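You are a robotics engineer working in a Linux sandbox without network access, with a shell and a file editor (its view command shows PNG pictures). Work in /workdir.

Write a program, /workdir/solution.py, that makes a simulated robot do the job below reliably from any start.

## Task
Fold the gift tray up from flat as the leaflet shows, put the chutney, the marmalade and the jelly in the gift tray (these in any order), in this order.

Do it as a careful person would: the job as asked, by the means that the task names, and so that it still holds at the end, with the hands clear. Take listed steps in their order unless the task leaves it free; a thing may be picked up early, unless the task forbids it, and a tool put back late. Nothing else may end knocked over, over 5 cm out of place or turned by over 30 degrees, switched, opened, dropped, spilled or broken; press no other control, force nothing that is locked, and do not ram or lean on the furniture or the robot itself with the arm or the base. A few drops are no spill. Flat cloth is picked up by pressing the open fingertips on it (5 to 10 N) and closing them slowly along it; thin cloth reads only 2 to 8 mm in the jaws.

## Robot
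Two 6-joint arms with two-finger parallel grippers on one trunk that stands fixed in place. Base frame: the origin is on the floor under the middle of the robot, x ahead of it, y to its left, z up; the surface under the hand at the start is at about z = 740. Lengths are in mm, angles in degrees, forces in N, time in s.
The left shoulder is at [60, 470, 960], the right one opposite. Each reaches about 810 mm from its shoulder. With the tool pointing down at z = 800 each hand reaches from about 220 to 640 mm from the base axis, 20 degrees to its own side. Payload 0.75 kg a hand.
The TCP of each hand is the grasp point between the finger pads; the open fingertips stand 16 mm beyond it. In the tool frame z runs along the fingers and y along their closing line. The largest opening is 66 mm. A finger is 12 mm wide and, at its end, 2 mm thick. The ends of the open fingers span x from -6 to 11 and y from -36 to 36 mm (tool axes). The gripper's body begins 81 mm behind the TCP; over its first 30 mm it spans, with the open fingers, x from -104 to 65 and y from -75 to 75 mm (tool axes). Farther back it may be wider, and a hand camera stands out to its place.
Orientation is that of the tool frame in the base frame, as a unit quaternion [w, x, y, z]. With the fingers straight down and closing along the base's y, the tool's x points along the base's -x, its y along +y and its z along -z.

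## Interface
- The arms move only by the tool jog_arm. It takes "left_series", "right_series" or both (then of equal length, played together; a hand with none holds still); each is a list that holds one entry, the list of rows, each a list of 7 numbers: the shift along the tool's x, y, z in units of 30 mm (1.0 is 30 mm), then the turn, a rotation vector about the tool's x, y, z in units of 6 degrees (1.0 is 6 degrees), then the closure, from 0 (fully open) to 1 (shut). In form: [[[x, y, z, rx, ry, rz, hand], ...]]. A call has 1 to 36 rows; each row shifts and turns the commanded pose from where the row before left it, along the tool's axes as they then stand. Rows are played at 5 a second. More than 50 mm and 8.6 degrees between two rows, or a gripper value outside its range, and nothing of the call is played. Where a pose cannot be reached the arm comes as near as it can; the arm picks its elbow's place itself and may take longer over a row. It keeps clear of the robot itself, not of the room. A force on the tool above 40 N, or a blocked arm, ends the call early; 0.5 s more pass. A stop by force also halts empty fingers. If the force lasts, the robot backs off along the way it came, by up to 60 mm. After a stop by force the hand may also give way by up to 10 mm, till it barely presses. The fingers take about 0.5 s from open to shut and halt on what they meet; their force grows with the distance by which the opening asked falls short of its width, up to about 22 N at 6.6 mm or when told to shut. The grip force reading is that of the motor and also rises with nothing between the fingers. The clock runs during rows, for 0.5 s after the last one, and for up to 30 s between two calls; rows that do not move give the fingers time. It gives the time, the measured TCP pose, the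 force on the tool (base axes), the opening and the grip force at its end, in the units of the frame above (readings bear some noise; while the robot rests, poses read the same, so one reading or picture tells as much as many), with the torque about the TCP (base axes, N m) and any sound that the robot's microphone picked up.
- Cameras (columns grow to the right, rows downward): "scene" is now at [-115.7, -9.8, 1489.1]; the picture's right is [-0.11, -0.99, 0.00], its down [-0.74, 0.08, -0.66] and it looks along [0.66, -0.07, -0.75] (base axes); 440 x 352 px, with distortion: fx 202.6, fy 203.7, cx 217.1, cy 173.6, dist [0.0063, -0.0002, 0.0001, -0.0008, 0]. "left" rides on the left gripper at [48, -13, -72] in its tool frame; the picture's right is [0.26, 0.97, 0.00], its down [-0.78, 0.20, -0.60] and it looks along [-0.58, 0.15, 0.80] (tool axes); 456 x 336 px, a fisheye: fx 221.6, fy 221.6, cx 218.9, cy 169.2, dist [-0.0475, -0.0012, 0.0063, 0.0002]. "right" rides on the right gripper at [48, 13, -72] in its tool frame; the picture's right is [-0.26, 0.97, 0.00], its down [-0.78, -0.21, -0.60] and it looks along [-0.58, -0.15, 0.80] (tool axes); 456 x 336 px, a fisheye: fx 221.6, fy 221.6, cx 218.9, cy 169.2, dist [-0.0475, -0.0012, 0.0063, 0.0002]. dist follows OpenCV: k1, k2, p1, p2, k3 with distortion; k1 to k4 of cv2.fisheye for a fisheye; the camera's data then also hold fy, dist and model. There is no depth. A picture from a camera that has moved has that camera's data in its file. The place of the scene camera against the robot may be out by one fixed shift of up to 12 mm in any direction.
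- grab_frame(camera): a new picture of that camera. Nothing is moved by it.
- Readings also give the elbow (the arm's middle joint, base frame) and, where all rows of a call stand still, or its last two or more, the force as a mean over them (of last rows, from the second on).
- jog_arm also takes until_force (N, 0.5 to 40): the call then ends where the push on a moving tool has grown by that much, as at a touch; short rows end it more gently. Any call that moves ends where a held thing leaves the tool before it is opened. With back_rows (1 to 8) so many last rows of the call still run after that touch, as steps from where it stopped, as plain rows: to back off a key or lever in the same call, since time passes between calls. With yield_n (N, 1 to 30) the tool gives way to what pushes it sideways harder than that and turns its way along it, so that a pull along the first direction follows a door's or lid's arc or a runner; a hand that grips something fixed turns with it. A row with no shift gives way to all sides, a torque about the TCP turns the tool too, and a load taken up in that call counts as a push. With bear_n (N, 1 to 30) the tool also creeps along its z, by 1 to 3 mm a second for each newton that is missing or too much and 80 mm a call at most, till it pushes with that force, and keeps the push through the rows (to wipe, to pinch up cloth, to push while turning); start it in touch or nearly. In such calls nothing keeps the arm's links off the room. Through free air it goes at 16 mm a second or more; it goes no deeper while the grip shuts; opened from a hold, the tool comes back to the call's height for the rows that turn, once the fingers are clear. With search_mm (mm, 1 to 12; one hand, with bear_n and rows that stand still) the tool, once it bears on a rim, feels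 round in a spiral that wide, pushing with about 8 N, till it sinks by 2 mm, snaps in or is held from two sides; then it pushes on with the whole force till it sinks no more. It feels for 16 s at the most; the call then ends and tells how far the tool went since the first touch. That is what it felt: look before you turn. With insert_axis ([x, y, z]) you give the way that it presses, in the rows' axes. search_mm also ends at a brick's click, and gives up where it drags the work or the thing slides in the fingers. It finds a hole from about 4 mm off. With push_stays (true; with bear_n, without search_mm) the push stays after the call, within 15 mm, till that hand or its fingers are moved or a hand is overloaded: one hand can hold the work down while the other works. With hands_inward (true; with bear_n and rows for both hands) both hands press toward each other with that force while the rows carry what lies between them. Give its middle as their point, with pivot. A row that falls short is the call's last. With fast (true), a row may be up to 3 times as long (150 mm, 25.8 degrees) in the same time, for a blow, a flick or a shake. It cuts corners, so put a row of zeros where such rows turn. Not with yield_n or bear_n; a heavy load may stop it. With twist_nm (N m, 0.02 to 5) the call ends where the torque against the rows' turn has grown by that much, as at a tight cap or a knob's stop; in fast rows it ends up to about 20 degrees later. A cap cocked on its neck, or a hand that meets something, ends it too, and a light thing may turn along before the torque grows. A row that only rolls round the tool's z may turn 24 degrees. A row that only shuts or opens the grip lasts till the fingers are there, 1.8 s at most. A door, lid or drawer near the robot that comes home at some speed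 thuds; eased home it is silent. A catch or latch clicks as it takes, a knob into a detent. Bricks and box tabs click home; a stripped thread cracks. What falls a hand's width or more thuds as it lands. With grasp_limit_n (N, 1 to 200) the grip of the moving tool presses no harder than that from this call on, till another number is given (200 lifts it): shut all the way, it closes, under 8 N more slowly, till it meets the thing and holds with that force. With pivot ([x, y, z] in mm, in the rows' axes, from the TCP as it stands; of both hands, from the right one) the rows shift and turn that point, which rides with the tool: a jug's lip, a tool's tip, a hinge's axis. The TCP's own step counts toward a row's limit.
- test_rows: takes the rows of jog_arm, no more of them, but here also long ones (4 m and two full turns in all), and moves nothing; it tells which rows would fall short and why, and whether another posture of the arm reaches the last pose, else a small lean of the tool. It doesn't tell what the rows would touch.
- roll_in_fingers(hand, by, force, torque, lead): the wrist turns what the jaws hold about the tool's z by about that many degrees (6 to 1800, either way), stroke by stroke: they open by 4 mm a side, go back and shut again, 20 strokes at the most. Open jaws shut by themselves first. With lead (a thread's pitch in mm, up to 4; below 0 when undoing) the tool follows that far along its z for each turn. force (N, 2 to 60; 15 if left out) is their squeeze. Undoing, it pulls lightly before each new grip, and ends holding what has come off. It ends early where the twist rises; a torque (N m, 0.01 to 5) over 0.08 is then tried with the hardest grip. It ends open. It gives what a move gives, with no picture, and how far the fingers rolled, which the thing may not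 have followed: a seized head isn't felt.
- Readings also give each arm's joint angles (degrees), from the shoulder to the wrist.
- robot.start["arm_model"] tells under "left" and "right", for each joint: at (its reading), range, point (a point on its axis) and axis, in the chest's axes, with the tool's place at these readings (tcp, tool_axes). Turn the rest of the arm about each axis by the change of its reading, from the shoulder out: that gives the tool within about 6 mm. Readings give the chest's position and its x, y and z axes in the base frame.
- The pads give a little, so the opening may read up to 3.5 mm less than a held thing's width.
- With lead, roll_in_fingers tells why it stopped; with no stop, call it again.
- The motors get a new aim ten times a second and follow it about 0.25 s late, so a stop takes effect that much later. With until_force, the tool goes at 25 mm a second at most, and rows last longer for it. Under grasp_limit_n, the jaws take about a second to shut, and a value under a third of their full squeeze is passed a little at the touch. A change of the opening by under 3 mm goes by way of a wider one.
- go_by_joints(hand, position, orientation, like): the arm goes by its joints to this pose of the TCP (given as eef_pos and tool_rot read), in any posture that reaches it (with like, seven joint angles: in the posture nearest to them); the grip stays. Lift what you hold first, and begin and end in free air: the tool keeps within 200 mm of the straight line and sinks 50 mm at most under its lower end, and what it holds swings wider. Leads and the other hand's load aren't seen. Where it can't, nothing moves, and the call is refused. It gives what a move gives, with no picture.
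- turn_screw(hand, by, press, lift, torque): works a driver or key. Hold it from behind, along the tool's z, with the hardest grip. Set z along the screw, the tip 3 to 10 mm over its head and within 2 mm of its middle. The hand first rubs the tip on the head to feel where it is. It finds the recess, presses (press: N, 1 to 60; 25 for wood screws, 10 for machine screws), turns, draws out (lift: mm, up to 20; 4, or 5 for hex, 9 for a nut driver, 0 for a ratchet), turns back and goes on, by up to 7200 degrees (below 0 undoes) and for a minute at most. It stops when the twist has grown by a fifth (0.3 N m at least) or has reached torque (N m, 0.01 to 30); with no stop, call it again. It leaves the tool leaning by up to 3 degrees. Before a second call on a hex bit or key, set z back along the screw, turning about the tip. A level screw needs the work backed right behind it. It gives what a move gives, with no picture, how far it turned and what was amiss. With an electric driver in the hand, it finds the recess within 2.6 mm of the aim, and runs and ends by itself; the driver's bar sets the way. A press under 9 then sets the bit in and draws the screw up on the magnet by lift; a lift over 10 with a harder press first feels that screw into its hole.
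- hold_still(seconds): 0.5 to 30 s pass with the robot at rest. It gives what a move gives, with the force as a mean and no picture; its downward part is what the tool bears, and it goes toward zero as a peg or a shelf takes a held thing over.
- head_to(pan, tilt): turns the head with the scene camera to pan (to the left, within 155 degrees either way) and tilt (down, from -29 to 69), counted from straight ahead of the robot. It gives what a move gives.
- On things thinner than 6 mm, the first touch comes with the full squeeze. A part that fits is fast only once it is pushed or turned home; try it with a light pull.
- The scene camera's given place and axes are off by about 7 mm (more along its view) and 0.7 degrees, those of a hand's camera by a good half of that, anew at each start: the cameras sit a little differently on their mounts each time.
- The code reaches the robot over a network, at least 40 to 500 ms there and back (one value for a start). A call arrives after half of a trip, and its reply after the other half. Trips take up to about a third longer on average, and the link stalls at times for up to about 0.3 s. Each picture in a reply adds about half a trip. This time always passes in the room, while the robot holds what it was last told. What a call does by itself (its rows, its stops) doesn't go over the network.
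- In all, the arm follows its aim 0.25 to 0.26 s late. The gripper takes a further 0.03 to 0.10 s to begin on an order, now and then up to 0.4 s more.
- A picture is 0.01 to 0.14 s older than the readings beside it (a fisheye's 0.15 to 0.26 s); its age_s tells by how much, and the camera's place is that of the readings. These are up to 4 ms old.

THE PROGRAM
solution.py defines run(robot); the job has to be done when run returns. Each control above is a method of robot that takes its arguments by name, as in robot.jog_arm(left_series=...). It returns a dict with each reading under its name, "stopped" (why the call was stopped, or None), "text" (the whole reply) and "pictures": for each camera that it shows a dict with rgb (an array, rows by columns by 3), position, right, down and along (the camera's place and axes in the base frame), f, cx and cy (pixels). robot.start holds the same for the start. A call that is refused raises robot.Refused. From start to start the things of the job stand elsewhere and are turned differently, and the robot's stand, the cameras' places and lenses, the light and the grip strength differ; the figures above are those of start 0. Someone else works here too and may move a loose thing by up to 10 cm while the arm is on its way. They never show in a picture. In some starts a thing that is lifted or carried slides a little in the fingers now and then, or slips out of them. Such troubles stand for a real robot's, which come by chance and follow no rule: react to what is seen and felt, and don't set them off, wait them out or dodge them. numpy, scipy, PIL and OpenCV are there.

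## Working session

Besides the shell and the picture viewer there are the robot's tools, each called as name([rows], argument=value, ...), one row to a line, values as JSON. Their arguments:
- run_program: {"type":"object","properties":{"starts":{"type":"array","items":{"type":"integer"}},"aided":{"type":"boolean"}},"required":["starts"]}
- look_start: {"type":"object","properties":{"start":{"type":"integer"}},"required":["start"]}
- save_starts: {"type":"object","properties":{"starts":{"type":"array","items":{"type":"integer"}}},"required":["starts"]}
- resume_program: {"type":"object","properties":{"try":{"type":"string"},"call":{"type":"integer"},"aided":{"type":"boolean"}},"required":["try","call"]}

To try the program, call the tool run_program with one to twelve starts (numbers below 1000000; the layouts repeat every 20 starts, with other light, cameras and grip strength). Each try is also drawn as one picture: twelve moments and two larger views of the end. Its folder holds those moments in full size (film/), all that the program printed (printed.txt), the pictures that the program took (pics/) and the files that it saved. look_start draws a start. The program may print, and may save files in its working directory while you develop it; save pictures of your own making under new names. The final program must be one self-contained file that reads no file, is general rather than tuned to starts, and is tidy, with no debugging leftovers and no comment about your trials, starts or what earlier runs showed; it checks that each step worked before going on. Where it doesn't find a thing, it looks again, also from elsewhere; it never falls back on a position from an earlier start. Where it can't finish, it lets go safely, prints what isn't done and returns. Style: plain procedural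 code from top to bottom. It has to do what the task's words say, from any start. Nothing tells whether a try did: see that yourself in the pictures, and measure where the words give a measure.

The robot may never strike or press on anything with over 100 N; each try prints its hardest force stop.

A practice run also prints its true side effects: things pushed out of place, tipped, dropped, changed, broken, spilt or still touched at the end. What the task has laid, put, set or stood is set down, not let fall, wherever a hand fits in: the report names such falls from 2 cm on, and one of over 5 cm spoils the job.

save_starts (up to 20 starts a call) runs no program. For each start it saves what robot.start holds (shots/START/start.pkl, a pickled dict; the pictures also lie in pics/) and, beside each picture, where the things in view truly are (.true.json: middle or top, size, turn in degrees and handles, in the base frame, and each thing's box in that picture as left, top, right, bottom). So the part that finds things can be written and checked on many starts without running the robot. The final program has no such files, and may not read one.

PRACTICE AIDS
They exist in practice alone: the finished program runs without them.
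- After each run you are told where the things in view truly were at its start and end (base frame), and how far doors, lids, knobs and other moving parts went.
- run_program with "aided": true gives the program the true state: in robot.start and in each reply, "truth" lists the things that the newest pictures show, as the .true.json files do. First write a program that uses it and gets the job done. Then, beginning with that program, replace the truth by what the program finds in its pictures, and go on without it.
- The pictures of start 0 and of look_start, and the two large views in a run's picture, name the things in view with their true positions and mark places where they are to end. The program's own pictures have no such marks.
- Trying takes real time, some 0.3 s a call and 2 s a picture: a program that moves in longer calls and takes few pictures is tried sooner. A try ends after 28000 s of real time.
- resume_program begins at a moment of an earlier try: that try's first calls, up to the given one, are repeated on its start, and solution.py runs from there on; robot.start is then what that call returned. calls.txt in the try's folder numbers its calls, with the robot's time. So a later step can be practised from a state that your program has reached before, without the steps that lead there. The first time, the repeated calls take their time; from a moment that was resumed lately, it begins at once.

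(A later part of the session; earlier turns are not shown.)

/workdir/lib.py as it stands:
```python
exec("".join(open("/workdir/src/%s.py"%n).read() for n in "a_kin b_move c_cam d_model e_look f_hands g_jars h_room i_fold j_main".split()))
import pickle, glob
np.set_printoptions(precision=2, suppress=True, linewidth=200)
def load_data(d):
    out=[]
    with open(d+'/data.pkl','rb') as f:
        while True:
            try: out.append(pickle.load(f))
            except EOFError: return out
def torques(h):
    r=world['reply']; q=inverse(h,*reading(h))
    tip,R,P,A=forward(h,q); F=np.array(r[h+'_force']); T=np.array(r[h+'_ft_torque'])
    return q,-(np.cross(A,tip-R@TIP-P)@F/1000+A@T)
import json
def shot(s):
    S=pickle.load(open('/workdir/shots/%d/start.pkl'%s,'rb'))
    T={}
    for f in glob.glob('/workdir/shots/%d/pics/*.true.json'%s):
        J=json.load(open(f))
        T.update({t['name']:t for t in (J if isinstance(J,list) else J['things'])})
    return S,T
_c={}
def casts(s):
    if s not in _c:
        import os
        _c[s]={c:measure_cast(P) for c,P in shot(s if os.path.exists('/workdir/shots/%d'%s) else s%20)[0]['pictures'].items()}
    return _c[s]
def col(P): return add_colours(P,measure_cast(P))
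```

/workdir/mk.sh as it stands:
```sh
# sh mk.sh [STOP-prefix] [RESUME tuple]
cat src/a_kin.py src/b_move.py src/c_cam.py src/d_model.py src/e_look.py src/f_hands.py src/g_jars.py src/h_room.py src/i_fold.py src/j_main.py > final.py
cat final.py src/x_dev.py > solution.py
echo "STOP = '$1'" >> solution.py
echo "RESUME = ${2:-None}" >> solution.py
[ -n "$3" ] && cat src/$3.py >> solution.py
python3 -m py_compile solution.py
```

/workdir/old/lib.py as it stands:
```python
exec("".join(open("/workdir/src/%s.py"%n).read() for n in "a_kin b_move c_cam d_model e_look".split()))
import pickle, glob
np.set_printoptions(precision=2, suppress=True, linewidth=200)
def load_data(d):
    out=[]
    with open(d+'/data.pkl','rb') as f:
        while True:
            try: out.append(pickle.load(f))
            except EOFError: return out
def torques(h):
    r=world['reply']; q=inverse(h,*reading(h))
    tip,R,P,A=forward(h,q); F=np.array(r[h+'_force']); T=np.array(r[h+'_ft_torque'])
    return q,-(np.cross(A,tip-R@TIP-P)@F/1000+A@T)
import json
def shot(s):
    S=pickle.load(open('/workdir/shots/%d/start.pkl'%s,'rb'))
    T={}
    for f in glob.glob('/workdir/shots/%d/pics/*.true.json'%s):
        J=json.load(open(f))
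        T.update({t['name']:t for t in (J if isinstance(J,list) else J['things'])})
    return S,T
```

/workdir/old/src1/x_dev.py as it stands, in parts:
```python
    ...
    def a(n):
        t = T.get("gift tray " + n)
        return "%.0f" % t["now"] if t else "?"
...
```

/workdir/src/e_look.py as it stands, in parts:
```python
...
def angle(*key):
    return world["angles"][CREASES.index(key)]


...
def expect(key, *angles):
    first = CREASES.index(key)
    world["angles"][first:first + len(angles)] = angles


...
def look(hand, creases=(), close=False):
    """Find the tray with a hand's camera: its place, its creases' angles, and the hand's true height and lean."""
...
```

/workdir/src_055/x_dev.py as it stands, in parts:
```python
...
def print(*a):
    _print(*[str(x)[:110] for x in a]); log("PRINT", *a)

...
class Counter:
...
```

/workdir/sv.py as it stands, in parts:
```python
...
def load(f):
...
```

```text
truly, at the end (base frame, mm): gift tray middle [394.0, 5.0, 741.0], turned -87.0 degrees; chutney middle [390.0, 72.0, 774.0], turned 147.0 degrees; gift tray inside top [398.0, 6.0, 743.0], turned -87.0 degrees; marmalade middle [400.0, 8.0, 774.0], turned -99.0 degrees; jelly middle [396.0, -61.0, 774.0], turned 73.0 degrees; gift tray left wall top middle [387.0, 123.0, 786.0], turned to 89.5 degrees (shut 90.0, open 0.0); gift tray left front ear middle [354.0, 121.0, 763.0], turned to 89.5 degrees (shut 90.0, open 0.0); gift tray left outer wall middle [387.0, 126.0, 764.0], turned to 89.3 degrees (shut 90.0, open 0.0); gift tray left inner wall middle [388.0, 119.0, 764.0], turned to 89.6 degrees (shut 90.0, open 0.0); gift tray right wall top middle [400.0, -112.0, 786.0], turned to 89.9 degrees (shut 90.0, open 0.0); gift tray right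 outer wall middle [400.0, -115.0, 764.0], turned to 89.3 degrees (shut 90.0, open 0.0); gift tray right inner wall middle [399.0, -108.0, 764.0], turned to 89.2 degrees (shut 90.0, open 0.0); gift tray right back ear middle [435.0, -110.0, 764.0], turned to 89.5 degrees (shut 90.0, open 0.0)
truly, parts that move: gift tray left front ear turns from 90 (shut) to 0 (open) degrees: -0 at the start, -77.3 to 171.5 on the way, 89.5 at the end; gift tray left wall top turns from 90 (shut) to 0 (open) degrees: -0 at the start, -0.1 to 98.2 on the way, 89.5 at the end; gift tray left outer wall turns from 90 (shut) to 0 (open) degrees: 0 at the start, 0 to 89.9 on the way, 89.3 at the end; gift tray left inner wall turns from 90 (shut) to 0 (open) degrees: -0 at the start, -0.1 to 109.7 on the way, 89.6 at the end; gift tray front wall turns from 90 (shut) to 0 (open) degrees: -0 at the start, -0 to 160.5 on the way, 88.8 at the end; gift tray left back ear turns from 90 (shut) to 0 (open) degrees: 0 at the start, -71.7 to 172 on the way, 89.5 at the end; gift tray right inner wall turns from 90 (shut) to 0 (open) degrees: -0 at the start, -0 to 109.5 on the way, 89.2 at the end; gift tray right wall top turns from 90 (shut) to 0 (open) degrees: -0 at the start, -0 to 98.8 on the way, 89.9 at the end
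The tray is folded and holds the three jars.

start 218: the program ran to its end; ended at 837 s after 342 calls; force stops 0; side effects: none; picture: runs/056_start218/film.png
truly, at the start (base frame, mm): gift tray middle [411.0, -18.0, 741.0], turned 106.0 degrees; chutney middle [375.0, 279.0, 771.0], turned -169.0 degrees; gift tray inside top [407.0, -19.0, 743.0], turned 106.0 degrees; marmalade middle [282.0, -239.0, 771.0], turned -169.0 degrees; jelly middle [401.0, -390.0, 771.0], turned -66.0 degrees; gift tray right outer wall middle [371.0, 120.0, 741.0], turned to 0.0 degrees (shut 90.0, open 0.0); gift tray right back ear middle [294.0, 97.0, 741.0], turned to -0.0 degrees (shut 90.0, open 0.0); gift tray right wall top middle [364.0, 145.0, 741.0], turned to -0.0 degrees (shut 90.0, open 0.0); gift tray right inner wall middle [356.0, 169.0, 741.0], turned to -0.0 degrees (shut 90.0, open 0.0); gift tray left back ear middle [374.0, -177.0, 741.0], turned to 0.0 degrees (shut 90.0, open 0.0); gift tray right front ear middle [448.0, 142.0, 741.0], turned to 0.0 degrees (shut 90.0, open 0.0); gift tray back wall middle [332.0, -40.0, 741.0], turned to -0.0 degrees (shut 90.0, open 0.0); gift tray left wall top middle [458.0, -180.0, 741.0], turned to -0.0 degrees (shut 90.0, open 0.0); gift tray left inner wall middle [465.0, -205.0, 741.0], turned to -0.0 degrees (shut 90.0, open 0.0); gift tray left outer wall middle [451.0, -155.0, 741.0], turned to 0.0 degrees (shut 90.0, open 0.0); gift tray front wall middle [489.0, 5.0, 741.0], turned to -0.0 degrees (shut 90.0, open 0.0)
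truly, at the end (base frame, mm): gift tray middle [390.0, -8.0, 741.0], turned 92.0 degrees; chutney middle [386.0, 57.0, 774.0], turned 171.0 degrees; gift tray inside top [386.0, -8.0, 743.0], turned 92.0 degrees; marmalade middle [392.0, -5.0, 774.0], turned -158.0 degrees; jelly middle [392.0, -72.0, 774.0], turned -14.0 degrees; gift tray left wall top middle [393.0, -126.0, 786.0], turned to 89.1 degrees (shut 90.0, open 0.0); gift tray left outer wall middle [393.0, -129.0, 764.0], turned to 89.3 degrees (shut 90.0, open 0.0); gift tray left inner wall middle [393.0, -122.0, 764.0], turned to 89.9 degrees (shut 90.0, open 0.0); gift tray right wall top middle [387.0, 110.0, 786.0], turned to 89.6 degrees (shut 90.0, open 0.0); gift tray left front ear middle [428.0, -125.0, 764.0], turned to 89.5 degrees (shut 90.0, open 0.0); gift tray right back ear middle [353.0, 109.0, 764.0], turned to 89.5 degrees (shut 90.0, open 0.0); gift tray right outer wall middle [387.0, 113.0, 764.0], turned to 89.3 degrees (shut 90.0, open 0.0); gift tray right inner wall middle [387.0, 106.0, 764.0], turned to 89.5 degrees (shut 90.0, open 0.0); gift tray right front ear middle [422.0, 111.0, 764.0], turned to 89.5 degrees (shut 90.0, open 0.0)
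truly, parts that move: gift tray right outer wall turns from 90 (shut) to 0 (open) degrees: 0 at the start, 0 to 90.6 on the way, 89.3 at the end; gift tray right back ear turns from 90 (shut) to 0 (open) degrees: -0 at the start, -73.6 to 170.2 on the way, 89.5 at the end; gift tray right wall top turns from 90 (shut) to 0 (open) degrees: -0 at the start, -0 to 99 on the way, 89.6 at the end; gift tray right inner wall turns from 90 (shut) to 0 (open) degrees: -0 at the start, -0 to 109.9 on the way, 89.5 at the end; gift tray left back ear turns from 90 (shut) to 0 (open) degrees: 0 at the start, -73.6 to 163.1 on the way, 89.5 at the end; gift tray right front ear turns from 90 (shut) to 0 (open) degrees: 0 at the start, -70.9 to 172 on the way, 89.5 at the end; gift tray back wall turns from 90 (shut) to 0 (open) degrees: -0 at the start, -0 to 159.5 on the way, 87.4 at the end; gift tray left wall top turns from 90 (shut) to 0 (open) degrees: -0 at the start, -0 to 98.6 on the way, 89.1 at the end
loosen the left end: not done yet
The tray is folded and holds the three jars.

start 219: the program ran to its end; ended at 741 s after 283 calls; force stops 0; side effects: none; picture: runs/056_start219/film.png
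truly, at the start (base frame, mm): gift tray middle [422.0, 58.0, 741.0], turned -107.0 degrees; chutney middle [592.0, 334.0, 771.0], turned 44.0 degrees; gift tray inside top [426.0, 57.0, 743.0], turned -107.0 degrees; marmalade middle [359.0, -388.0, 771.0], turned -114.0 degrees; jelly middle [522.0, -304.0, 771.0], turned 49.0 degrees; gift tray left front ear middle [387.0, 218.0, 741.0], turned to -0.0 degrees (shut 90.0, open 0.0); gift tray front wall middle [344.0, 81.0, 741.0], turned to -0.0 degrees (shut 90.0, open 0.0); gift tray left outer wall middle [464.0, 195.0, 741.0], turned to 0.0 degrees (shut 90.0, open 0.0); gift tray left wall top middle [471.0, 220.0, 741.0], turned to -0.0 degrees (shut 90.0, open 0.0); gift tray left inner wall middle [479.0, 244.0, 741.0], turned to -0.0 degrees (shut 90.0, open 0.0); gift tray left back ear middle [540.0, 171.0, 741.0], turned to 0.0 degrees (shut 90.0, open 0.0); gift tray back wall middle [500.0, 34.0, 741.0], turned to -0.0 degrees (shut 90.0, open 0.0); gift tray right inner wall middle [365.0, -129.0, 741.0], turned to -0.0 degrees (shut 90.0, open 0.0); gift tray right wall top middle [372.0, -104.0, 741.0], turned to -0.0 degrees (shut 90.0, open 0.0); gift tray right outer wall middle [380.0, -80.0, 741.0], turned to 0.0 degrees (shut 90.0, open 0.0); gift tray right front ear middle [303.0, -56.0, 741.0], turned to 0.0 degrees (shut 90.0, open 0.0)
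truly, at the end (base frame, mm): gift tray middle [395.0, 12.0, 741.0], turned -95.0 degrees; chutney middle [401.0, 79.0, 774.0], turned 9.0 degrees; gift tray inside top [399.0, 12.0, 743.0], turned -95.0 degrees; marmalade middle [392.0, -51.0, 774.0], turned -77.0 degrees; jelly middle [399.0, 7.0, 774.0], turned 84.0 degrees; gift tray left wall top middle [405.0, 129.0, 787.0], turned to 88.6 degrees (shut 90.0, open 0.0); gift tray left front ear middle [371.0, 132.0, 764.0], turned to 89.5 degrees (shut 90.0, open 0.0); gift tray left outer wall middle [405.0, 133.0, 764.0], turned to 89.3 degrees (shut 90.0, open 0.0); gift tray left inner wall middle [405.0, 125.0, 765.0], turned to 90.5 degrees (shut 90.0, open 0.0); gift tray right wall top middle [385.0, -105.0, 787.0], turned to 88.8 degrees (shut 90.0, open 0.0); gift tray right front ear middle [351.0, -102.0, 764.0], turned to 89.5 degrees (shut 90.0, open 0.0); gift tray right outer wall middle [385.0, -109.0, 764.0], turned to 89.3 degrees (shut 90.0, open 0.0); gift tray left back ear middle [440.0, 126.0, 765.0], turned to 89.4 degrees (shut 90.0, open 0.0); gift tray right inner wall middle [385.0, -102.0, 764.0], turned to 90.3 degrees (shut 90.0, open 0.0)
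truly, parts that move: gift tray left front ear turns from 90 (shut) to 0 (open) degrees: -0 at the start, -76 to 169.2 on the way, 89.5 at the end; gift tray front wall turns from 90 (shut) to 0 (open) degrees: -0 at the start, -0 to 160.2 on the way, 88 at the end; gift tray left outer wall turns from 90 (shut) to 0 (open) degrees: 0 at the start, 0 to 89.9 on the way, 89.3 at the end; gift tray left wall top turns from 90 (shut) to 0 (open) degrees: -0 at the start, -0 to 98.4 on the way, 88.6 at the end; gift tray left inner wall turns from 90 (shut) to 0 (open) degrees: -0 at the start, -0 to 110 on the way, 90.5 at the end; gift tray left back ear turns from 90 (shut) to 0 (open) degrees: 0 at the start, -16.7 to 172 on the way, 89.4 at the end; gift tray back wall turns from 90 (shut) to 0 (open) degrees: -0 at the start, -0 to 141.7 on the way, 85.6 at the end; gift tray right inner wall turns from 90 (shut) to 0 (open) degrees: -0 at the start, -0 to 110 on the way, 90.3 at the end
The tray is folded and holds the three jars.

start 236: the program ran to its end; ended at 1319 s after 547 calls; force stops 0; side effects: none; picture: runs/056_start236/film.png
truly, at the start (base frame, mm): gift tray middle [479.0, -101.0, 741.0], turned -90.0 degrees; chutney middle [476.0, 433.0, 771.0], turned 82.0 degrees; gift tray inside top [483.0, -101.0, 743.0], turned -90.0 degrees; marmalade middle [663.0, -235.0, 771.0], turned 56.0 degrees; jelly middle [519.0, -345.0, 771.0], turned 169.0 degrees; gift tray right front ear middle [397.0, -243.0, 741.0], turned to 0.0 degrees (shut 90.0, open 0.0); gift tray right wall top middle [478.0, -270.0, 741.0], turned to -0.0 degrees (shut 90.0, open 0.0); gift tray right outer wall middle [478.0, -244.0, 741.0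], turned to 0.0 degrees (shut 90.0, open 0.0); gift tray right inner wall middle [477.0, -295.0, 741.0], turned to -0.0 degrees (shut 90.0, open 0.0); gift tray left front ear middle [399.0, 43.0, 741.0], turned to -0.0 degrees (shut 90.0, open 0.0); gift tray right back ear middle [558.0, -244.0, 741.0], turned to -0.0 degrees (shut 90.0, open 0.0); gift tray left wall top middle [479.0, 69.0, 741.0], turned to -0.0 degrees (shut 90.0, open 0.0); gift tray left outer wall middle [479.0, 43.0, 741.0], turned to 0.0 degrees (shut 90.0, open 0.0); gift tray left inner wall middle [480.0, 94.0, 741.0], turned to -0.0 degrees (shut 90.0, open 0.0); gift tray front wall middle [397.0, -100.0, 741.0], turned to -0.0 degrees (shut 90.0, open 0.0); gift tray back wall middle [560.0, -101.0, 741.0], turned to -0.0 degrees (shut 90.0, open 0.0)
truly, at the end (base frame, mm): gift tray middle [425.0, 14.0, 741.0], turned -88.0 degrees; chutney middle [422.0, 82.0, 774.0], turned 42.0 degrees; gift tray inside top [429.0, 14.0, 743.0], turned -88.0 degrees; marmalade middle [694.0, -140.0, 771.0], turned 62.0 degrees; jelly middle [428.0, -53.0, 774.0], turned -161.0 degrees; gift tray left wall top middle [421.0, 131.0, 786.0], turned to 89.7 degrees (shut 90.0, open 0.0); gift tray left front ear middle [387.0, 130.0, 763.0], turned to 89.5 degrees (shut 90.0, open 0.0); gift tray left outer wall middle [421.0, 135.0, 764.0], turned to 89.3 degrees (shut 90.0, open 0.0); gift tray left inner wall middle [421.0, 127.0, 764.0], turned to 89.4 degrees (shut 90.0, open 0.0); gift tray right wall top middle [429.0, -104.0, 786.0], turned to 90.1 degrees (shut 90.0, open 0.0); gift tray left back ear middle [456.0, 132.0, 764.0], turned to 89.5 degrees (shut 90.0, open 0.0); gift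 tray right outer wall middle [429.0, -107.0, 764.0], turned to 89.3 degrees (shut 90.0, open 0.0); gift tray right inner wall middle [429.0, -100.0, 764.0], turned to 89.0 degrees (shut 90.0, open 0.0); gift tray right back ear middle [464.0, -103.0, 764.0], turned to 89.5 degrees (shut 90.0, open 0.0)
truly, parts that move: gift tray right front ear turns from 90 (shut) to 0 (open) degrees: 0 at the start, -78 to 166.8 on the way, 89.5 at the end; gift tray right wall top turns from 90 (shut) to 0 (open) degrees: -0 at the start, -0.1 to 98.5 on the way, 90.1 at the end; gift tray right outer wall turns from 90 (shut) to 0 (open) degrees: 0 at the start, 0 to 90 on the way, 89.3 at the end; gift tray right inner wall turns from 90 (shut) to 0 (open) degrees: -0 at the start, -0 to 106.4 on the way, 89 at the end; gift tray left front ear turns from 90 (shut) to 0 (open) degrees: -0 at the start, -78 to 169 on the way, 89.5 at the end; gift tray right back ear turns from 90 (shut) to 0 (open) degrees: -0 at the start, -69.6 to 172 on the way, 89.5 at the end; gift tray left wall top turns from 90 (shut) to 0 (open) degrees: -0 at the start, -0.2 to 98.7 on the way, 89.7 at the end; gift tray left outer wall turns from 90 (shut) to 0 (open) degrees: 0 at the start, -0.1 to 90.5 on the way, 89.3 at the end
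loosen the near wall: not done yet
loosen the near wall: the left camera doesn't make out the tray
loosen the near wall: the left camera doesn't make out the tray
loosen the near wall: the left camera doesn't make out the tray
loosen the near wall: the left camera doesn't make out the tray
put the marmalade in: the marmalade has been moved
put the marmalade in: the marmalade is out of reach
put the marmalade in: the marmalade is out of reach
put the marmalade in: the marmalade is out of reach
put the marmalade in: the marmalade is out of reach
put the marmalade in: the marmalade is out of reach
put the marmalade in: the marmalade has been moved
put the marmalade in: the marmalade has been moved
put the marmalade in: the marmalade has been moved
put the marmalade in: the marmalade has been moved
put the marmalade in: the marmalade has been moved
put the marmalade in: the marmalade has been moved
put the marmalade in: the marmalade has been moved
put the marmalade in: the marmalade has been moved
put the marmalade in: the marmalade has been moved
put the marmalade in: the marmalade has been moved
put the marmalade in: the marmalade has been moved
put the marmalade in: the marmalade has been moved
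Stopped: not all jars stand in the tray. Not done: putting the marmalade in.

start 233: the program ran to its end; ended at 741 s after 302 calls; force stops 0; side effects: none; picture: runs/056_start233/film.png
truly, at the start (base frame, mm): gift tray middle [512.0, -22.0, 741.0], turned -95.0 degrees; chutney middle [324.0, 114.0, 771.0], turned 35.0 degrees; gift tray inside top [516.0, -23.0, 743.0], turned -95.0 degrees; marmalade middle [544.0, -394.0, 771.0], turned -107.0 degrees; jelly middle [394.0, -358.0, 771.0], turned 80.0 degrees; gift tray front wall middle [431.0, -16.0, 741.0], turned to -0.0 degrees (shut 90.0, open 0.0); gift tray right front ear middle [421.0, -159.0, 741.0], turned to 0.0 degrees (shut 90.0, open 0.0); gift tray left front ear middle [443.0, 126.0, 741.0], turned to -0.0 degrees (shut 90.0, open 0.0); gift tray right inner wall middle [497.0, -217.0, 741.0], turned to -0.0 degrees (shut 90.0, open 0.0); gift tray right wall top middle [499.0, -191.0, 741.0], turned to -0.0 degrees (shut 90.0, open 0.0); gift tray right outer wall middle [501.0, -165.0, 741.0], turned to 0.0 degrees (shut 90.0, open 0.0); gift tray left outer wall middle [523.0, 121.0, 741.0], turned to 0.0 degrees (shut 90.0, open 0.0); gift tray right back ear middle [581.0, -171.0, 741.0], turned to -0.0 degrees (shut 90.0, open 0.0); gift tray left wall top middle [526.0, 146.0, 741.0], turned to -0.0 degrees (shut 90.0, open 0.0); gift tray left inner wall middle [528.0, 172.0, 741.0], turned to -0.0 degrees (shut 90.0, open 0.0); gift tray back wall middle [593.0, -29.0, 741.0], turned to -0.0 degrees (shut 90.0, open 0.0)
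truly, at the end (base frame, mm): gift tray middle [404.0, -7.0, 741.0], turned -93.0 degrees; chutney middle [410.0, 63.0, 774.0], turned 25.0 degrees; gift tray inside top [408.0, -7.0, 743.0], turned -93.0 degrees; marmalade middle [399.0, -67.0, 774.0], turned -68.0 degrees; jelly middle [406.0, -2.0, 774.0], turned 113.0 degrees; gift tray right wall top middle [397.0, -124.0, 786.0], turned to 89.6 degrees (shut 90.0, open 0.0); gift tray left wall top middle [410.0, 111.0, 786.0], turned to 90.4 degrees (shut 90.0, open 0.0); gift tray right outer wall middle [397.0, -128.0, 764.0], turned to 89.3 degrees (shut 90.0, open 0.0); gift tray right inner wall middle [397.0, -120.0, 764.0], turned to 89.5 degrees (shut 90.0, open 0.0); gift tray left outer wall middle [410.0, 114.0, 764.0], turned to 89.3 degrees (shut 90.0, open 0.0); gift tray right back ear middle [432.0, -126.0, 764.0], turned to 89.5 degrees (shut 90.0, open 0.0); gift tray left inner wall middle [410.0, 107.0, 764.0], turned to 88.7 degrees (shut 90.0, open 0.0)
truly, parts that move: gift tray front wall turns from 90 (shut) to 0 (open) degrees: -0 at the start, -0 to 159.5 on the way, 89.7 at the end; gift tray right front ear turns from 90 (shut) to 0 (open) degrees: 0 at the start, -73.5 to 163.2 on the way, 89.5 at the end; gift tray left front ear turns from 90 (shut) to 0 (open) degrees: -0 at the start, -73.5 to 166.7 on the way, 89.5 at the end; gift tray right inner wall turns from 90 (shut) to 0 (open) degrees: -0 at the start, -0 to 110.2 on the way, 89.5 at the end; gift tray right wall top turns from 90 (shut) to 0 (open) degrees: -0 at the start, -0.1 to 99.1 on the way, 89.6 at the end; gift tray right outer wall turns from 90 (shut) to 0 (open) degrees: 0 at the start, 0 to 90.5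 on the way, 89.3 at the end; gift tray left outer wall turns from 90 (shut) to 0 (open) degrees: 0 at the start, 0 to 90.4 on the way, 89.3 at the end; gift tray right back ear turns from 90 (shut) to 0 (open) degrees: -0 at the start, -73.2 to 172 on the way, 89.5 at the end
The tray is folded and holds the three jars.

start 237: the program ran to its end; ended at 823 s after 343 calls; force stops 0; side effects: none; picture: runs/056_start237/film.png
truly, at the start (base frame, mm): gift tray middle [400.0, -179.0, 741.0], turned -81.0 degrees; chutney middle [277.0, 164.0, 771.0], turned 142.0 degrees; gift tray inside top [404.0, -179.0, 743.0], turned -81.0 degrees; marmalade middle [341.0, -452.0, 771.0], turned 168.0 degrees; jelly middle [499.0, -424.0, 771.0], turned 30.0 degrees; gift tray left front ear middle [298.0, -51.0, 741.0], turned to -0.0 degrees (shut 90.0, open 0.0); gift tray left wall top middle [373.0, -12.0, 741.0], turned to -0.0 degrees (shut 90.0, open 0.0); gift tray left outer wall middle [377.0, -38.0, 741.0], turned to 0.0 degrees (shut 90.0, open 0.0); gift tray left inner wall middle [368.0, 13.0, 741.0], turned to -0.0 degrees (shut 90.0, open 0.0); gift tray front wall middle [320.0, -193.0, 741.0], turned to -0.0 degrees (shut 90.0, open 0.0); gift tray left back ear middle [456.0, -25.0, 741.0], turned to 0.0 degrees (shut 90.0, open 0.0); gift tray right front ear middle [344.0, -333.0, 741.0], turned to 0.0 degrees (shut 90.0, open 0.0); gift tray back wall middle [481.0, -166.0, 741.0], turned to -0.0 degrees (shut 90.0, open 0.0); gift tray right inner wall middle [432.0, -371.0, 741.0], turned to -0.0 degrees (shut 90.0, open 0.0); gift tray right wall top middle [428.0, -346.0, 741.0], turned to -0.0 degrees (shut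 90.0, open 0.0); gift tray right outer wall middle [423.0, -321.0, 741.0], turned to 0.0 degrees (shut 90.0, open 0.0)
truly, at the end (base frame, mm): gift tray middle [388.0, -2.0, 741.0], turned -87.0 degrees; chutney middle [387.0, 65.0, 774.0], turned 149.0 degrees; gift tray inside top [392.0, -1.0, 743.0], turned -87.0 degrees; marmalade middle [391.0, -68.0, 774.0], turned -131.0 degrees; jelly middle [389.0, -4.0, 774.0], turned 79.0 degrees; gift tray right wall top middle [395.0, -119.0, 786.0], turned to 90.7 degrees (shut 90.0, open 0.0); gift tray left wall top middle [380.0, 116.0, 786.0], turned to 90.2 degrees (shut 90.0, open 0.0); gift tray right outer wall middle [395.0, -122.0, 764.0], turned to 89.3 degrees (shut 90.0, open 0.0); gift tray left front ear middle [347.0, 114.0, 763.0], turned to 89.5 degrees (shut 90.0, open 0.0); gift tray left outer wall middle [380.0, 119.0, 764.0], turned to 89.3 degrees (shut 90.0, open 0.0); gift tray right inner wall middle [395.0, -115.0, 764.0], turned to 88.4 degrees (shut 90.0, open 0.0); gift tray left inner wall middle [381.0, 112.0, 764.0], turned to 88.9 degrees (shut 90.0, open 0.0); gift tray right back ear middle [429.0, -117.0, 764.0], turned to 89.5 degrees (shut 90.0, open 0.0)
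truly, parts that move: gift tray left front ear turns from 90 (shut) to 0 (open) degrees: -0 at the start, -75.6 to 172 on the way, 89.5 at the end; gift tray left wall top turns from 90 (shut) to 0 (open) degrees: -0 at the start, -0.2 to 98 on the way, 90.2 at the end; gift tray left outer wall turns from 90 (shut) to 0 (open) degrees: 0 at the start, 0 to 90.5 on the way, 89.3 at the end; gift tray left inner wall turns from 90 (shut) to 0 (open) degrees: -0 at the start, -0 to 110.1 on the way, 88.9 at the end; gift tray front wall turns from 90 (shut) to 0 (open) degrees: -0 at the start, -0 to 160.1 on the way, 88.6 at the end; gift tray left back ear turns from 90 (shut) to 0 (open) degrees: 0 at the start, -73.3 to 172 on the way, 89.5 at the end; gift tray right front ear turns from 90 (shut) to 0 (open) degrees: 0 at the start, -75.6 to 164.5 on the way, 89.5 at the end; gift tray back wall turns from 90 (shut) to 0 (open) degrees: -0 at the start, -0 to 159.9 on the way, 87.8 at the end
The tray is folded and holds the three jars.

start 239: the program ran to its end; ended at 802 s after 284 calls; force stops 0; side effects: none; picture: runs/056_start239/film.png
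truly, at the start (base frame, mm): gift tray middle [422.0, 58.0, 741.0], turned -107.0 degrees; chutney middle [592.0, 334.0, 771.0], turned 44.0 degrees; gift tray inside top [426.0, 57.0, 743.0], turned -107.0 degrees; marmalade middle [359.0, -388.0, 771.0], turned -114.0 degrees; jelly middle [522.0, -304.0, 771.0], turned 49.0 degrees; gift tray front wall middle [344.0, 81.0, 741.0], turned to -0.0 degrees (shut 90.0, open 0.0); gift tray right inner wall middle [365.0, -129.0, 741.0], turned to -0.0 degrees (shut 90.0, open 0.0); gift tray right back ear middle [457.0, -102.0, 741.0], turned to -0.0 degrees (shut 90.0, open 0.0); gift tray right wall top middle [372.0, -104.0, 741.0], turned to -0.0 degrees (shut 90.0, open 0.0); gift tray left front ear middle [387.0, 218.0, 741.0], turned to -0.0 degrees (shut 90.0, open 0.0); gift tray right outer wall middle [380.0, -80.0, 741.0], turned to 0.0 degrees (shut 90.0, open 0.0); gift tray right front ear middle [303.0, -56.0, 741.0], turned to 0.0 degrees (shut 90.0, open 0.0); gift tray left outer wall middle [464.0, 195.0, 741.0], turned to 0.0 degrees (shut 90.0, open 0.0); gift tray back wall middle [500.0, 34.0, 741.0], turned to -0.0 degrees (shut 90.0, open 0.0); gift tray left wall top middle [471.0, 220.0, 741.0], turned to -0.0 degrees (shut 90.0, open 0.0); gift tray left inner wall middle [479.0, 244.0, 741.0], turned to -0.0 degrees (shut 90.0, open 0.0)
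truly, at the end (base frame, mm): gift tray middle [407.0, 19.0, 741.0], turned -94.0 degrees; chutney middle [413.0, 87.0, 774.0], turned 12.0 degrees; gift tray inside top [411.0, 19.0, 743.0], turned -94.0 degrees; marmalade middle [403.0, -49.0, 774.0], turned -80.0 degrees; jelly middle [411.0, 16.0, 774.0], turned 83.0 degrees; gift tray left wall top middle [416.0, 136.0, 786.0], turned to 92.1 degrees (shut 90.0, open 0.0); gift tray left front ear middle [382.0, 139.0, 763.0], turned to 89.5 degrees (shut 90.0, open 0.0); gift tray left outer wall middle [416.0, 140.0, 764.0], turned to 89.3 degrees (shut 90.0, open 0.0); gift tray left inner wall middle [416.0, 133.0, 764.0], turned to 87.0 degrees (shut 90.0, open 0.0); gift tray right wall top middle [398.0, -98.0, 786.0], turned to 89.6 degrees (shut 90.0, open 0.0); gift tray right front ear middle [365.0, -96.0, 763.0], turned to 89.5 degrees (shut 90.0, open 0.0); gift tray right outer wall middle [398.0, -102.0, 764.0], turned to 89.3 degrees (shut 90.0, open 0.0); gift tray right inner wall middle [399.0, -95.0, 764.0], turned to 89.5 degrees (shut 90.0, open 0.0)
truly, parts that move: gift tray front wall turns from 90 (shut) to 0 (open) degrees: -0 at the start, -0 to 160 on the way, 89.5 at the end; gift tray right inner wall turns from 90 (shut) to 0 (open) degrees: -0 at the start, -0 to 110.3 on the way, 89.5 at the end; gift tray right back ear turns from 90 (shut) to 0 (open) degrees: -0 at the start, -73.5 to 171.6 on the way, 89.5 at the end; gift tray right wall top turns from 90 (shut) to 0 (open) degrees: -0 at the start, -0.4 to 99.2 on the way, 89.6 at the end; gift tray left front ear turns from 90 (shut) to 0 (open) degrees: -0 at the start, -75.6 to 169.8 on the way, 89.5 at the end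; gift tray right outer wall turns from 90 (shut) to 0 (open) degrees: 0 at the start, -0.1 to 90.4 on the way, 89.3 at the end; gift tray right front ear turns from 90 (shut) to 0 (open) degrees: 0 at the start, -75.6 to 169.2 on the way, 89.5 at the end; gift tray left outer wall turns from 90 (shut) to 0 (open) degrees: 0 at the start, 0 to 90.5 on the way, 89.3 at the end
The tray is folded and holds the three jars.
```

```bash
cd /workdir; ls runs/056_start236/pics | grep png | tr '\n' ' ' | cut -c1-1200; echo; sed -n 1,3p runs/056_start236/calls.txt | cut -c1-200; grep -c . runs/056_start236/calls.txt
```

```text
000_left.png 000_right.png 000_scene.png 005_scene.png 007_right.png 010_right.png 015_right.png 025_right.png 028_left.png 034_right.png 046_left.png 049_scene.png 052_right.png 059_left.png 061_left.png 074_left.png 077_scene.png 079_right.png 086_left.png 088_left.png 101_left.png 110_scene.png 112_left.png 115_right.png 122_left.png 130_scene.png 132_left.png 134_right.png 141_left.png 149_scene.png 151_left.png 153_right.png 160_left.png 168_scene.png 170_left.png 172_right.png 179_left.png 187_scene.png 189_left.png 191_scene.png 193_right.png 198_left.png 201_left.png 211_left.png 213_scene.png 215_right.png 220_left.png 222_left.png 233_left.png 235_scene.png 237_right.png 242_left.png 254_left.png 256_scene.png 258_left.png 263_right.png 272_left.png 274_scene.png 276_left.png 281_right.png 292_right.png 295_scene.png 297_left.png 302_left.png 304_scene.png 306_right.png 311_left.png 326_left.png 328_scene.png 330_left.png 337_left.png 339_scene.png 341_right.png 346_right.png 348_scene.png 350_left.png 355_right.png 368_right.png 370_scene.png 372_right.png 376_right.png 378_scene.png 380_right.png 383_right.png 391_scene.png 399_scene.png 407_scene.png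 415_scene.png 423_

1 1.3 s go_by_joints
2 2.3 s go_by_joints
3 6.8 s jog_arm
547
```

```bash
cd /workdir; python3 - <<'EOF'
import cv2,numpy as np
ims=[cv2.imread('runs/056_start236/pics/%s_left.png'%n)[::-1,::-1] for n in ('086','122','179')]
cv2.imwrite('v/a.png',np.hstack(ims))
EOF
sh mk.sh "raise the far"
```

```text
(no output)
```

View /workdir/v/a.png

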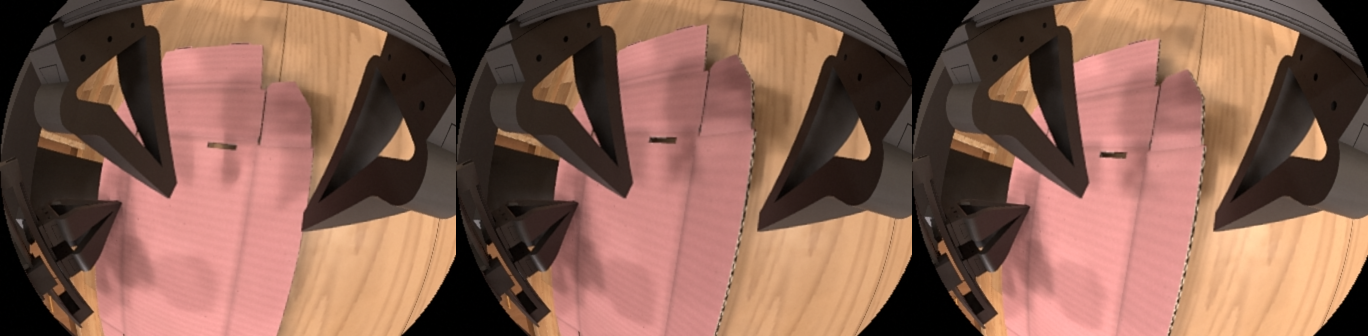

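run_program(starts=[236], aided=true)

```text
start 236: the program ran to its end; ended at 534 s after 208 calls; force stops 0; side effects: none; picture: runs/057_start236/film.png
truly, at the start (base frame, mm): gift tray middle [479.0, -101.0, 741.0], turned -90.0 degrees; chutney middle [476.0, 433.0, 771.0], turned 82.0 degrees; gift tray inside top [483.0, -101.0, 743.0], turned -90.0 degrees; marmalade middle [663.0, -235.0, 771.0], turned 56.0 degrees; jelly middle [519.0, -345.0, 771.0], turned 169.0 degrees; gift tray right front ear middle [397.0, -243.0, 741.0], turned to 0.0 degrees (shut 90.0, open 0.0); gift tray right wall top middle [478.0, -270.0, 741.0], turned to -0.0 degrees (shut 90.0, open 0.0); gift tray right outer wall middle [478.0, -244.0, 741.0], turned to 0.0 degrees (shut 90.0, open 0.0); gift tray right inner wall middle [477.0, -295.0, 741.0], turned to -0.0 degrees (shut 90.0, open 0.0); gift tray left front ear middle [399.0, 43.0, 741.0], turned to -0.0 degrees (shut 90.0, open 0.0); gift tray right back ear middle [558.0, -244.0, 741.0], turned to -0.0 degrees (shut 90.0, open 0.0); gift tray left wall top middle [479.0, 69.0, 741.0], turned to -0.0 degrees (shut 90.0, open 0.0); gift tray left outer wall middle [479.0, 43.0, 741.0], turned to 0.0 degrees (shut 90.0, open 0.0); gift tray left inner wall middle [480.0, 94.0, 741.0], turned to -0.0 degrees (shut 90.0, open 0.0); gift tray front wall middle [397.0, -100.0, 741.0], turned to -0.0 degrees (shut 90.0, open 0.0); gift tray back wall middle [560.0, -101.0, 741.0], turned to -0.0 degrees (shut 90.0, open 0.0)
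truly, at the end (base frame, mm): gift tray middle [436.0, 11.0, 741.0], turned -93.0 degrees; chutney middle [476.0, 433.0, 771.0], turned 82.0 degrees; gift tray inside top [440.0, 11.0, 743.0], turned -93.0 degrees; marmalade middle [663.0, -235.0, 771.0], turned 56.0 degrees; jelly middle [602.0, -344.0, 771.0], turned 164.0 degrees; gift tray left inner wall middle [447.0, 206.0, 742.0], turned to 0.1 degrees (shut 90.0, open 0.0); gift tray left wall top middle [445.0, 180.0, 742.0], turned to -0.1 degrees (shut 90.0, open 0.0); gift tray left outer wall middle [444.0, 154.0, 742.0], turned to 0.6 degrees (shut 90.0, open 0.0); gift tray left back ear middle [524.0, 150.0, 742.0], turned to 0.9 degrees (shut 90.0, open 0.0); gift tray left front ear middle [364.0, 158.0, 742.0], turned to -0.0 degrees (shut 90.0, open 0.0); gift tray back wall middle [518.0, 7.0, 742.0], turned to 0.0 degrees (shut 90.0, open 0.0); gift tray front wall middle [355.0, 15.0, 742.0], turned to 0.2 degrees (shut 90.0, open 0.0); gift tray right outer wall middle [429.0, -132.0, 742.0], turned to 0.2 degrees (shut 90.0, open 0.0); gift tray right inner wall middle [426.0, -183.0, 742.0], turned to -0.0 degrees (shut 90.0, open 0.0); gift tray right back ear middle [509.0, -136.0, 742.0], turned to 0.2 degrees (shut 90.0, open 0.0); gift tray right front ear middle [349.0, -128.0, 742.0], turned to 0.0 degrees (shut 90.0, open 0.0)
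truly, parts that move: gift tray right front ear turns from 90 (shut) to 0 (open) degrees: 0 at the start, 0 to 0 on the way, 0 at the end; gift tray right wall top turns from 90 (shut) to 0 (open) degrees: -0 at the start, -0 to -0 on the way, -0 at the end; gift tray right outer wall turns from 90 (shut) to 0 (open) degrees: 0 at the start, 0 to 0.2 on the way, 0.2 at the end; gift tray right inner wall turns from 90 (shut) to 0 (open) degrees: -0 at the start, -0 to -0 on the way, -0 at the end; gift tray left front ear turns from 90 (shut) to 0 (open) degrees: -0 at the start, -0 to -0 on the way, -0 at the end; gift tray right back ear turns from 90 (shut) to 0 (open) degrees: -0 at the start, -0 to 0.2 on the way, 0.2 at the end; gift tray left wall top turns from 90 (shut) to 0 (open) degrees: -0 at the start, -0.1 to -0 on the way, -0.1 at the end; gift tray left outer wall turns from 90 (shut) to 0 (open) degrees: 0 at the start, -0.1 to 0.7 on the way, 0.6 at the end
loosen the far wall: not done yet
loosen the far wall: not done yet
loosen the far wall: not done yet
loosen the far wall: not done yet
loosen the far wall: not done yet
loosen the far wall: not done yet
Stopped: could not loosen the far wall. Not done: folding the tray, putting the chutney in, putting the marmal
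```

```bash
cd /workdir; grep -n "loosen_wall\|PRINT\|touch \|look .* l " runs/057_start236/log.txt | cut -d: -f2- | cut -c1-165 | sed -n 4,38p
```

```text
  look 8 l 109 0.88 err[-8 -1 -2] dz1.6 tw [ 4.2 -0.1] 
  touch r 0.1
  look 11 l 125 0.96 err[-1  4 -2] dz-0.5 tw [ 3.7 -2.8] 
  look 12 l 109 0.99 err[ 0  6 -1] dz-1.6 tw [ 3.6 -2.8] 
  touch l -4.3
#51 loosen_wall:13 l[-72 -9 5] e[-1 0 1] w66 r[70 -48 3] e[2 0 0] w0 | 
#52 loosen_wall:15 l[5 15 110] e[34 25 -3] w66 | 
#53 loosen_wall:16 l[-49 -2 41] e[18 8 3] w66 | 
#54 loosen_wall:17 l[-80 -9 26] e[1 0 0] w66 r[69 -49 3] e[0 -1 0] w0 | 
  look 13 l 102 0.90 err[-4 -1 -1] dz-0.0 tw [ 4.2 -1.1] F=2(0)
PRINT loosen the far wall: not done yet
  look 15 l 113 0.88 err[-4  0 -1] dz0.1 tw [ 4.3 -0.8] F=0(0)
  touch r 0.3
  look 17 l 132 0.99 err[-3  8 -2] dz1.1 tw [ 4.  -1.9] 
  look 18 l 108 0.96 err[ 0 10 -1] dz0.3 tw [ 3.7 -2.1] 
  touch l -1.6
#80 loosen_wall:13 l[-71 -9 5] e[0 0 1] w66 r[70 -54 3] e[1 -1 0] w0 | 
#81 loosen_wall:15 l[4 15 111] e[33 25 -2] w66 | 
#82 loosen_wall:16 l[-51 -3 42] e[17 7 5] w66 | 
#83 loosen_wall:17 l[-81 -9 27] e[0 0 1] w66 r[69 -54 3] e[0 -1 0] w0 | 
  look 19 l 99 0.92 err[-4 -1 -1] dz0.1 tw [ 4.1 -1. ] F=1(0)
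PRINT loosen the far wall: not done yet
  look 21 l 112 0.88 err[-5  0 -1] dz0.1 tw [ 4.2 -0.6] F=-0(0)
  touch r -0.3
  look 23 l 133 1.00 err[-3  8 -2] dz1.0 tw [ 4.  -1.8] 
  look 24 l 108 0.97 err[ 0 10 -1] dz0.8 tw [ 3.8 -2.1] 
  touch l -2.0
#109 loosen_wall:13 l[-70 -9 5] e[1 1 1] w66 r[70 -54 3] e[1 0 0] w0 | 
#110 loosen_wall:15 l[2 14 111] e[31 23 -2] w66 | @[436 10 -1] 
#111 loosen_wall:16 l[-51 -4 42] e[17 6 4] w66 | 
#112 loosen_wall:17 l[-82 -10 25] e[-1 0 -1] w66 r[69 -54 3] e[0 0 0] w0 | 
  look 25 l 102 0.91 err[-4  0 -1] dz-0.4 tw [ 4.  -0.9] F=1(0)
PRINT loosen the far wall: not done yet
  look 27 l 104 0.88 err[-5  0 -1] dz-0.3 tw [ 4.1 -0.8] F=0(0)
  touch r -0.3
```

```bash
cd /workdir; grep -A12 "look 17 " runs/057_start236/log.txt | cut -c1-150; grep survey runs/057_start236/log.txt | head -2; for d in runs/0[34]*_start{16,36,56,116,136,156,176}; do [ -f $d/log.txt ] && echo $d && awk '/== loosen the far/,/== loosen the near/' $d/log.txt | grep -B2 -A1 "loosen_wall:13" | grep -v "touch:" | cut -c1-110; done 2>/dev/null | tail -32; RAW=1 python3 sv.py 2 1 57:236:17,18
```

```text
  look 17 l 132 0.99 err[-3  8 -2] dz1.1 tw [ 4.  -1.9] 
#76 finger_beside_edge:3 l[-79 -10 20] e[0 -1 1] w66 | 
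  look 18 l 108 0.96 err[ 0 10 -1] dz0.3 tw [ 3.7 -2.1] 
#78 touch:2 l[-77 -9 2] e[-1 1 0] w66 | 
#79 touch:9 l[-77 -9 4] e[-1 1 0] w66 | 
  touch l -1.6
#80 loosen_wall:13 l[-71 -9 5] e[0 0 1] w66 r[70 -54 3] e[1 -1 0] w0 | 
#81 loosen_wall:15 l[4 15 111] e[33 25 -2] w66 | 
#82 loosen_wall:16 l[-51 -3 42] e[17 7 5] w66 | 
#83 loosen_wall:17 l[-81 -9 27] e[0 0 1] w66 r[69 -54 3] e[0 -1 0] w0 | 
#84 inspect:2 l[-13 160 104] e[-13 -30 19] w66 r[-138 -450 221] e[-2 0 1] w66 | 
#85 inspect:2 l[-1 188 84] e[-1 -2 -1] w66 r[-138 -450 221] e[-2 0 1] w66 | 
  look 19 l 99 0.92 err[-4 -1 -1] dz0.1 tw [ 4.1 -1. ] F=1(0)
  survey 1 err[-5 11 -1] edge 325 [0 4] [-12  12] [-16  16] 
  survey 9 err[-8 -1 -2] edge 325 [-4 -4] [-16   1] [-22   4] 
runs/037_start16
runs/040_start16
  touch l 3.2
#49 loosen_wall:13 l[-31 18 10] e[40 18 6] w66 r[69 -36 -1] e[0 -2 -4] w0 | @[470 28 -10] 
#50 loosen_wall:15 l[4 23 111] e[34 23 -3] w66 | 
runs/041_start16
  touch l -4.9
#52 loosen_wall:13 l[-71 -7 4] e[0 1 0] w66 r[66 -48 3] e[-1 -1 0] w0 | 
#53 loosen_wall:15 l[-14 -2 114] e[15 6 1] w66 | N=4 F=47 Ro=4 Lo=2 @[453 7 0] 
runs/043_start156
runs/044_start156
  touch l 0.0
#53 loosen_wall:13 l[-72 6 -1] e[-1 6 -5] w66 r[64 -38 3] e[-3 0 0] w0 | 
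#54 loosen_wall:15 l[6 24 111] e[35 24 -2] w66 | 
--
  touch l -4.0
#82 loosen_wall:13 l[-71 1 4] e[1 0 0] w66 r[66 -42 3] e[-1 -1 0] w0 | 
#83 loosen_wall:15 l[5 24 110] e[34 24 -3] w66 | 
--
  touch l -3.8
#111 loosen_wall:13 l[-70 1 5] e[2 0 1] w66 r[67 -41 3] e[-2 -1 0] w0 | 
#112 loosen_wall:15 l[-12 9 114] e[18 9 1] w66 | N=4 F=48 Ro=4 Lo=3 @[454 -2 -1] 
runs/045_start156
runs/047_start156
```

View /workdir/v/a.png

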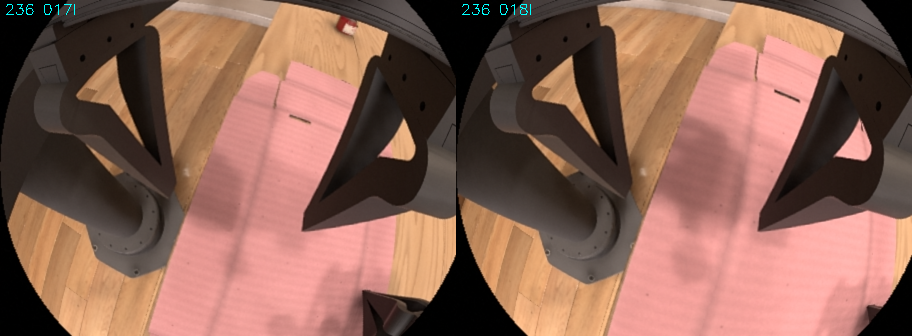

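```bash
cd /workdir; cat > t43.py <<'EOF'
import glob,re,collections
for W,step,nxt in (('F','loosen the far','loosen the near'),('N','loosen the near','raise the far')):
    flat,bent=[],[]
    for d in sorted(glob.glob('runs/04[01348]_*'))+glob.glob('runs/057*'):
        L=open(d+'/log.txt').read()
        m=re.search('== '+step+'(.*?)(== |$)',L,re.S)
        if not m: continue
        for l in m[1].split('\n'):
            k=re.search(r'look.* %s=(-?\d+)\((-?\d+)\)'%W,l)
            if k: (bent if int(k[2])>5 else flat).append((int(k[1]),int(k[2]),d[5:]))
    print(W,'flat',sorted(collections.Counter(x[0] for x in flat).items())); print(W,'bent',sorted(collections.Counter(x[0] for x in bent).items())); print(sorted(bent)[:4]); print('true',sorted(collections.Counter(x[1] for x in bent+flat).items()))
EOF
python3 t43.py
```

```text
F flat [(0, 8), (1, 7), (2, 4), (3, 2), (4, 3), (5, 1), (6, 1)]
F bent [(4, 1), (5, 1), (6, 6), (9, 2), (10, 5), (11, 10), (12, 8), (13, 4), (14, 9), (15, 9), (16, 5), (17, 1), (19, 1)]
[(4, 7, '048_start182'), (5, 7, '048_start182'), (6, 6, '048_start187'), (6, 6, '048_start187')]
true [(0, 22), (3, 2), (5, 2), (6, 2), (7, 6), (13, 21), (14, 5), (15, 2), (16, 19), (17, 6), (18, 1)]
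N flat []
N bent [(3, 4), (4, 1), (5, 3), (6, 2), (7, 2), (8, 2), (9, 7), (10, 7), (11, 6), (12, 11), (13, 11), (14, 4), (15, 1), (16, 1), (17, 1)]
[(3, 11, '040_start118'), (3, 11, '040_start118'), (3, 12, '040_start118'), (3, 12, '040_start118')]
true [(11, 9), (12, 7), (14, 13), (15, 22), (16, 9), (17, 3)]
```

```bash
cd /workdir; cat > t44.py <<'EOF'
import glob,re,collections,numpy as np
for W,sx,step in (('F',1,'loosen the far'),('N',-1,'loosen the near')):
    R=[]
    for d in sorted(glob.glob('runs/04[1348]_*'))+glob.glob('runs/057*'):
        L=open(d+'/log.txt').read()
        m=re.search('== '+step+'(.*?)(== |$)',L,re.S)
        if not m: continue
        for l in m[1].split('\n'):
            k=re.search(r'loosen_wall:15 l\[.*?\] e\[(.*?)\]',l)
            if k and '!!' not in l:
                e=np.array(k[1].split(),float); a=np.radians(46-4*sx); t=re.search(W+r'=(\d+)',l)
                R.append((round(sx*e[0]*np.cos(a)-e[2]*np.sin(a)),int(t[1]) if t else -1))
    print(W,' '.join('%d:%d'%r for r in sorted(R)))
EOF
python3 t44.py
```

```text
F -3:42 -2:42 -2:42 -1:42 -1:42 0:41 0:42 0:42 0:42 0:42 1:42 1:42 1:42 1:42 1:42 2:42 2:42 3:42 3:43 3:43 9:46 10:47 12:47 13:48 13:48 14:49 15:45 15:49 15:49 15:49 15:50 16:48 16:49 16:49 16:49 16:49 16:49 16:50 16:51 17:48 17:49 17:50 18:48 24:-1 25:-1 26:-1 26:-1 26:-1 27:-1 27:-1 27:-1 27:5 27:5 28:4 30:5
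N 11:44 11:44 11:46 12:37 12:38 12:38 12:38 12:38 12:39 12:39 12:39 12:39 12:39 12:43 12:44 12:44 12:45 12:45 12:46 13:41 13:45 13:46 13:47 14:38 14:38 14:39 14:39 14:39 14:39 14:40 14:40 14:40 14:42 14:45 14:45 14:45 14:45 14:45 14:45 14:46 14:46 14:48 15:39 15:39 15:39 15:39 15:40 15:40 15:44 15:45 15:45 15:45 15:46 15:46 16:38 16:38 16:38 16:39 16:39 16:39 16:45 16:45 16:45 16:45 16:46 16:46 16:46 16:46 16:46 16:46 17:38 17:38 17:39 17:40 17:44 17:45 18:39 18:39 18:39 18:46 18:46 18:46 19:39 19:40 20:49 21:42
```

```bash
cd /workdir; cat > t45.py <<'EOF'
from sv import *
from multiprocessing import Pool
def job(d):
    L=open(d+'/log.txt').read()
    m=re.search('== loosen the far(.*?)== loosen the near(.*?)(== |$)',L,re.S)
    if not m: return
    a=re.findall(r'look (\d+) .* F=',m[1]); b=re.findall(r'look (\d+) .* N=.* F=',m[2])
    if not a or not b: return
    out=[]
    for n in (a[-1],b[0]):
        S=load(d+'/snap_%03d.pkl'%int(n)); expect(("wall",-1),10)
        try: look('left',[("wall",-1),("wall",1)])
        except Trouble: return
        out.append(round(angle("wall",-1)))
    return tuple(out)
if __name__=='__main__':
    R=[r for r in Pool(2).map(job,sorted(glob.glob('runs/04[01348]_*'))) if r]
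    print(' '.join('%d>%d'%r for r in sorted(R)))
EOF
python3 t45.py
```

```text
-3>5 -3>11 -3>12 -2>9 -2>9 -2>9 -2>10 -2>12 -2>13 -1>5 -1>6 -1>7 -1>8 -1>9 -1>9 -1>9 -1>10 -1>10 -1>10 -1>11 -1>11 -1>12 -1>13 -1>15 0>7 0>8 0>10 0>10 0>11 0>12 0>12 0>12 0>12 0>12 0>13 0>13 0>13 0>13 0>13 0>13 0>13 0>14 0>14 0>14 0>14 1>10 1>11 1>11 1>12 1>12 1>13 1>16 2>13 3>17
```

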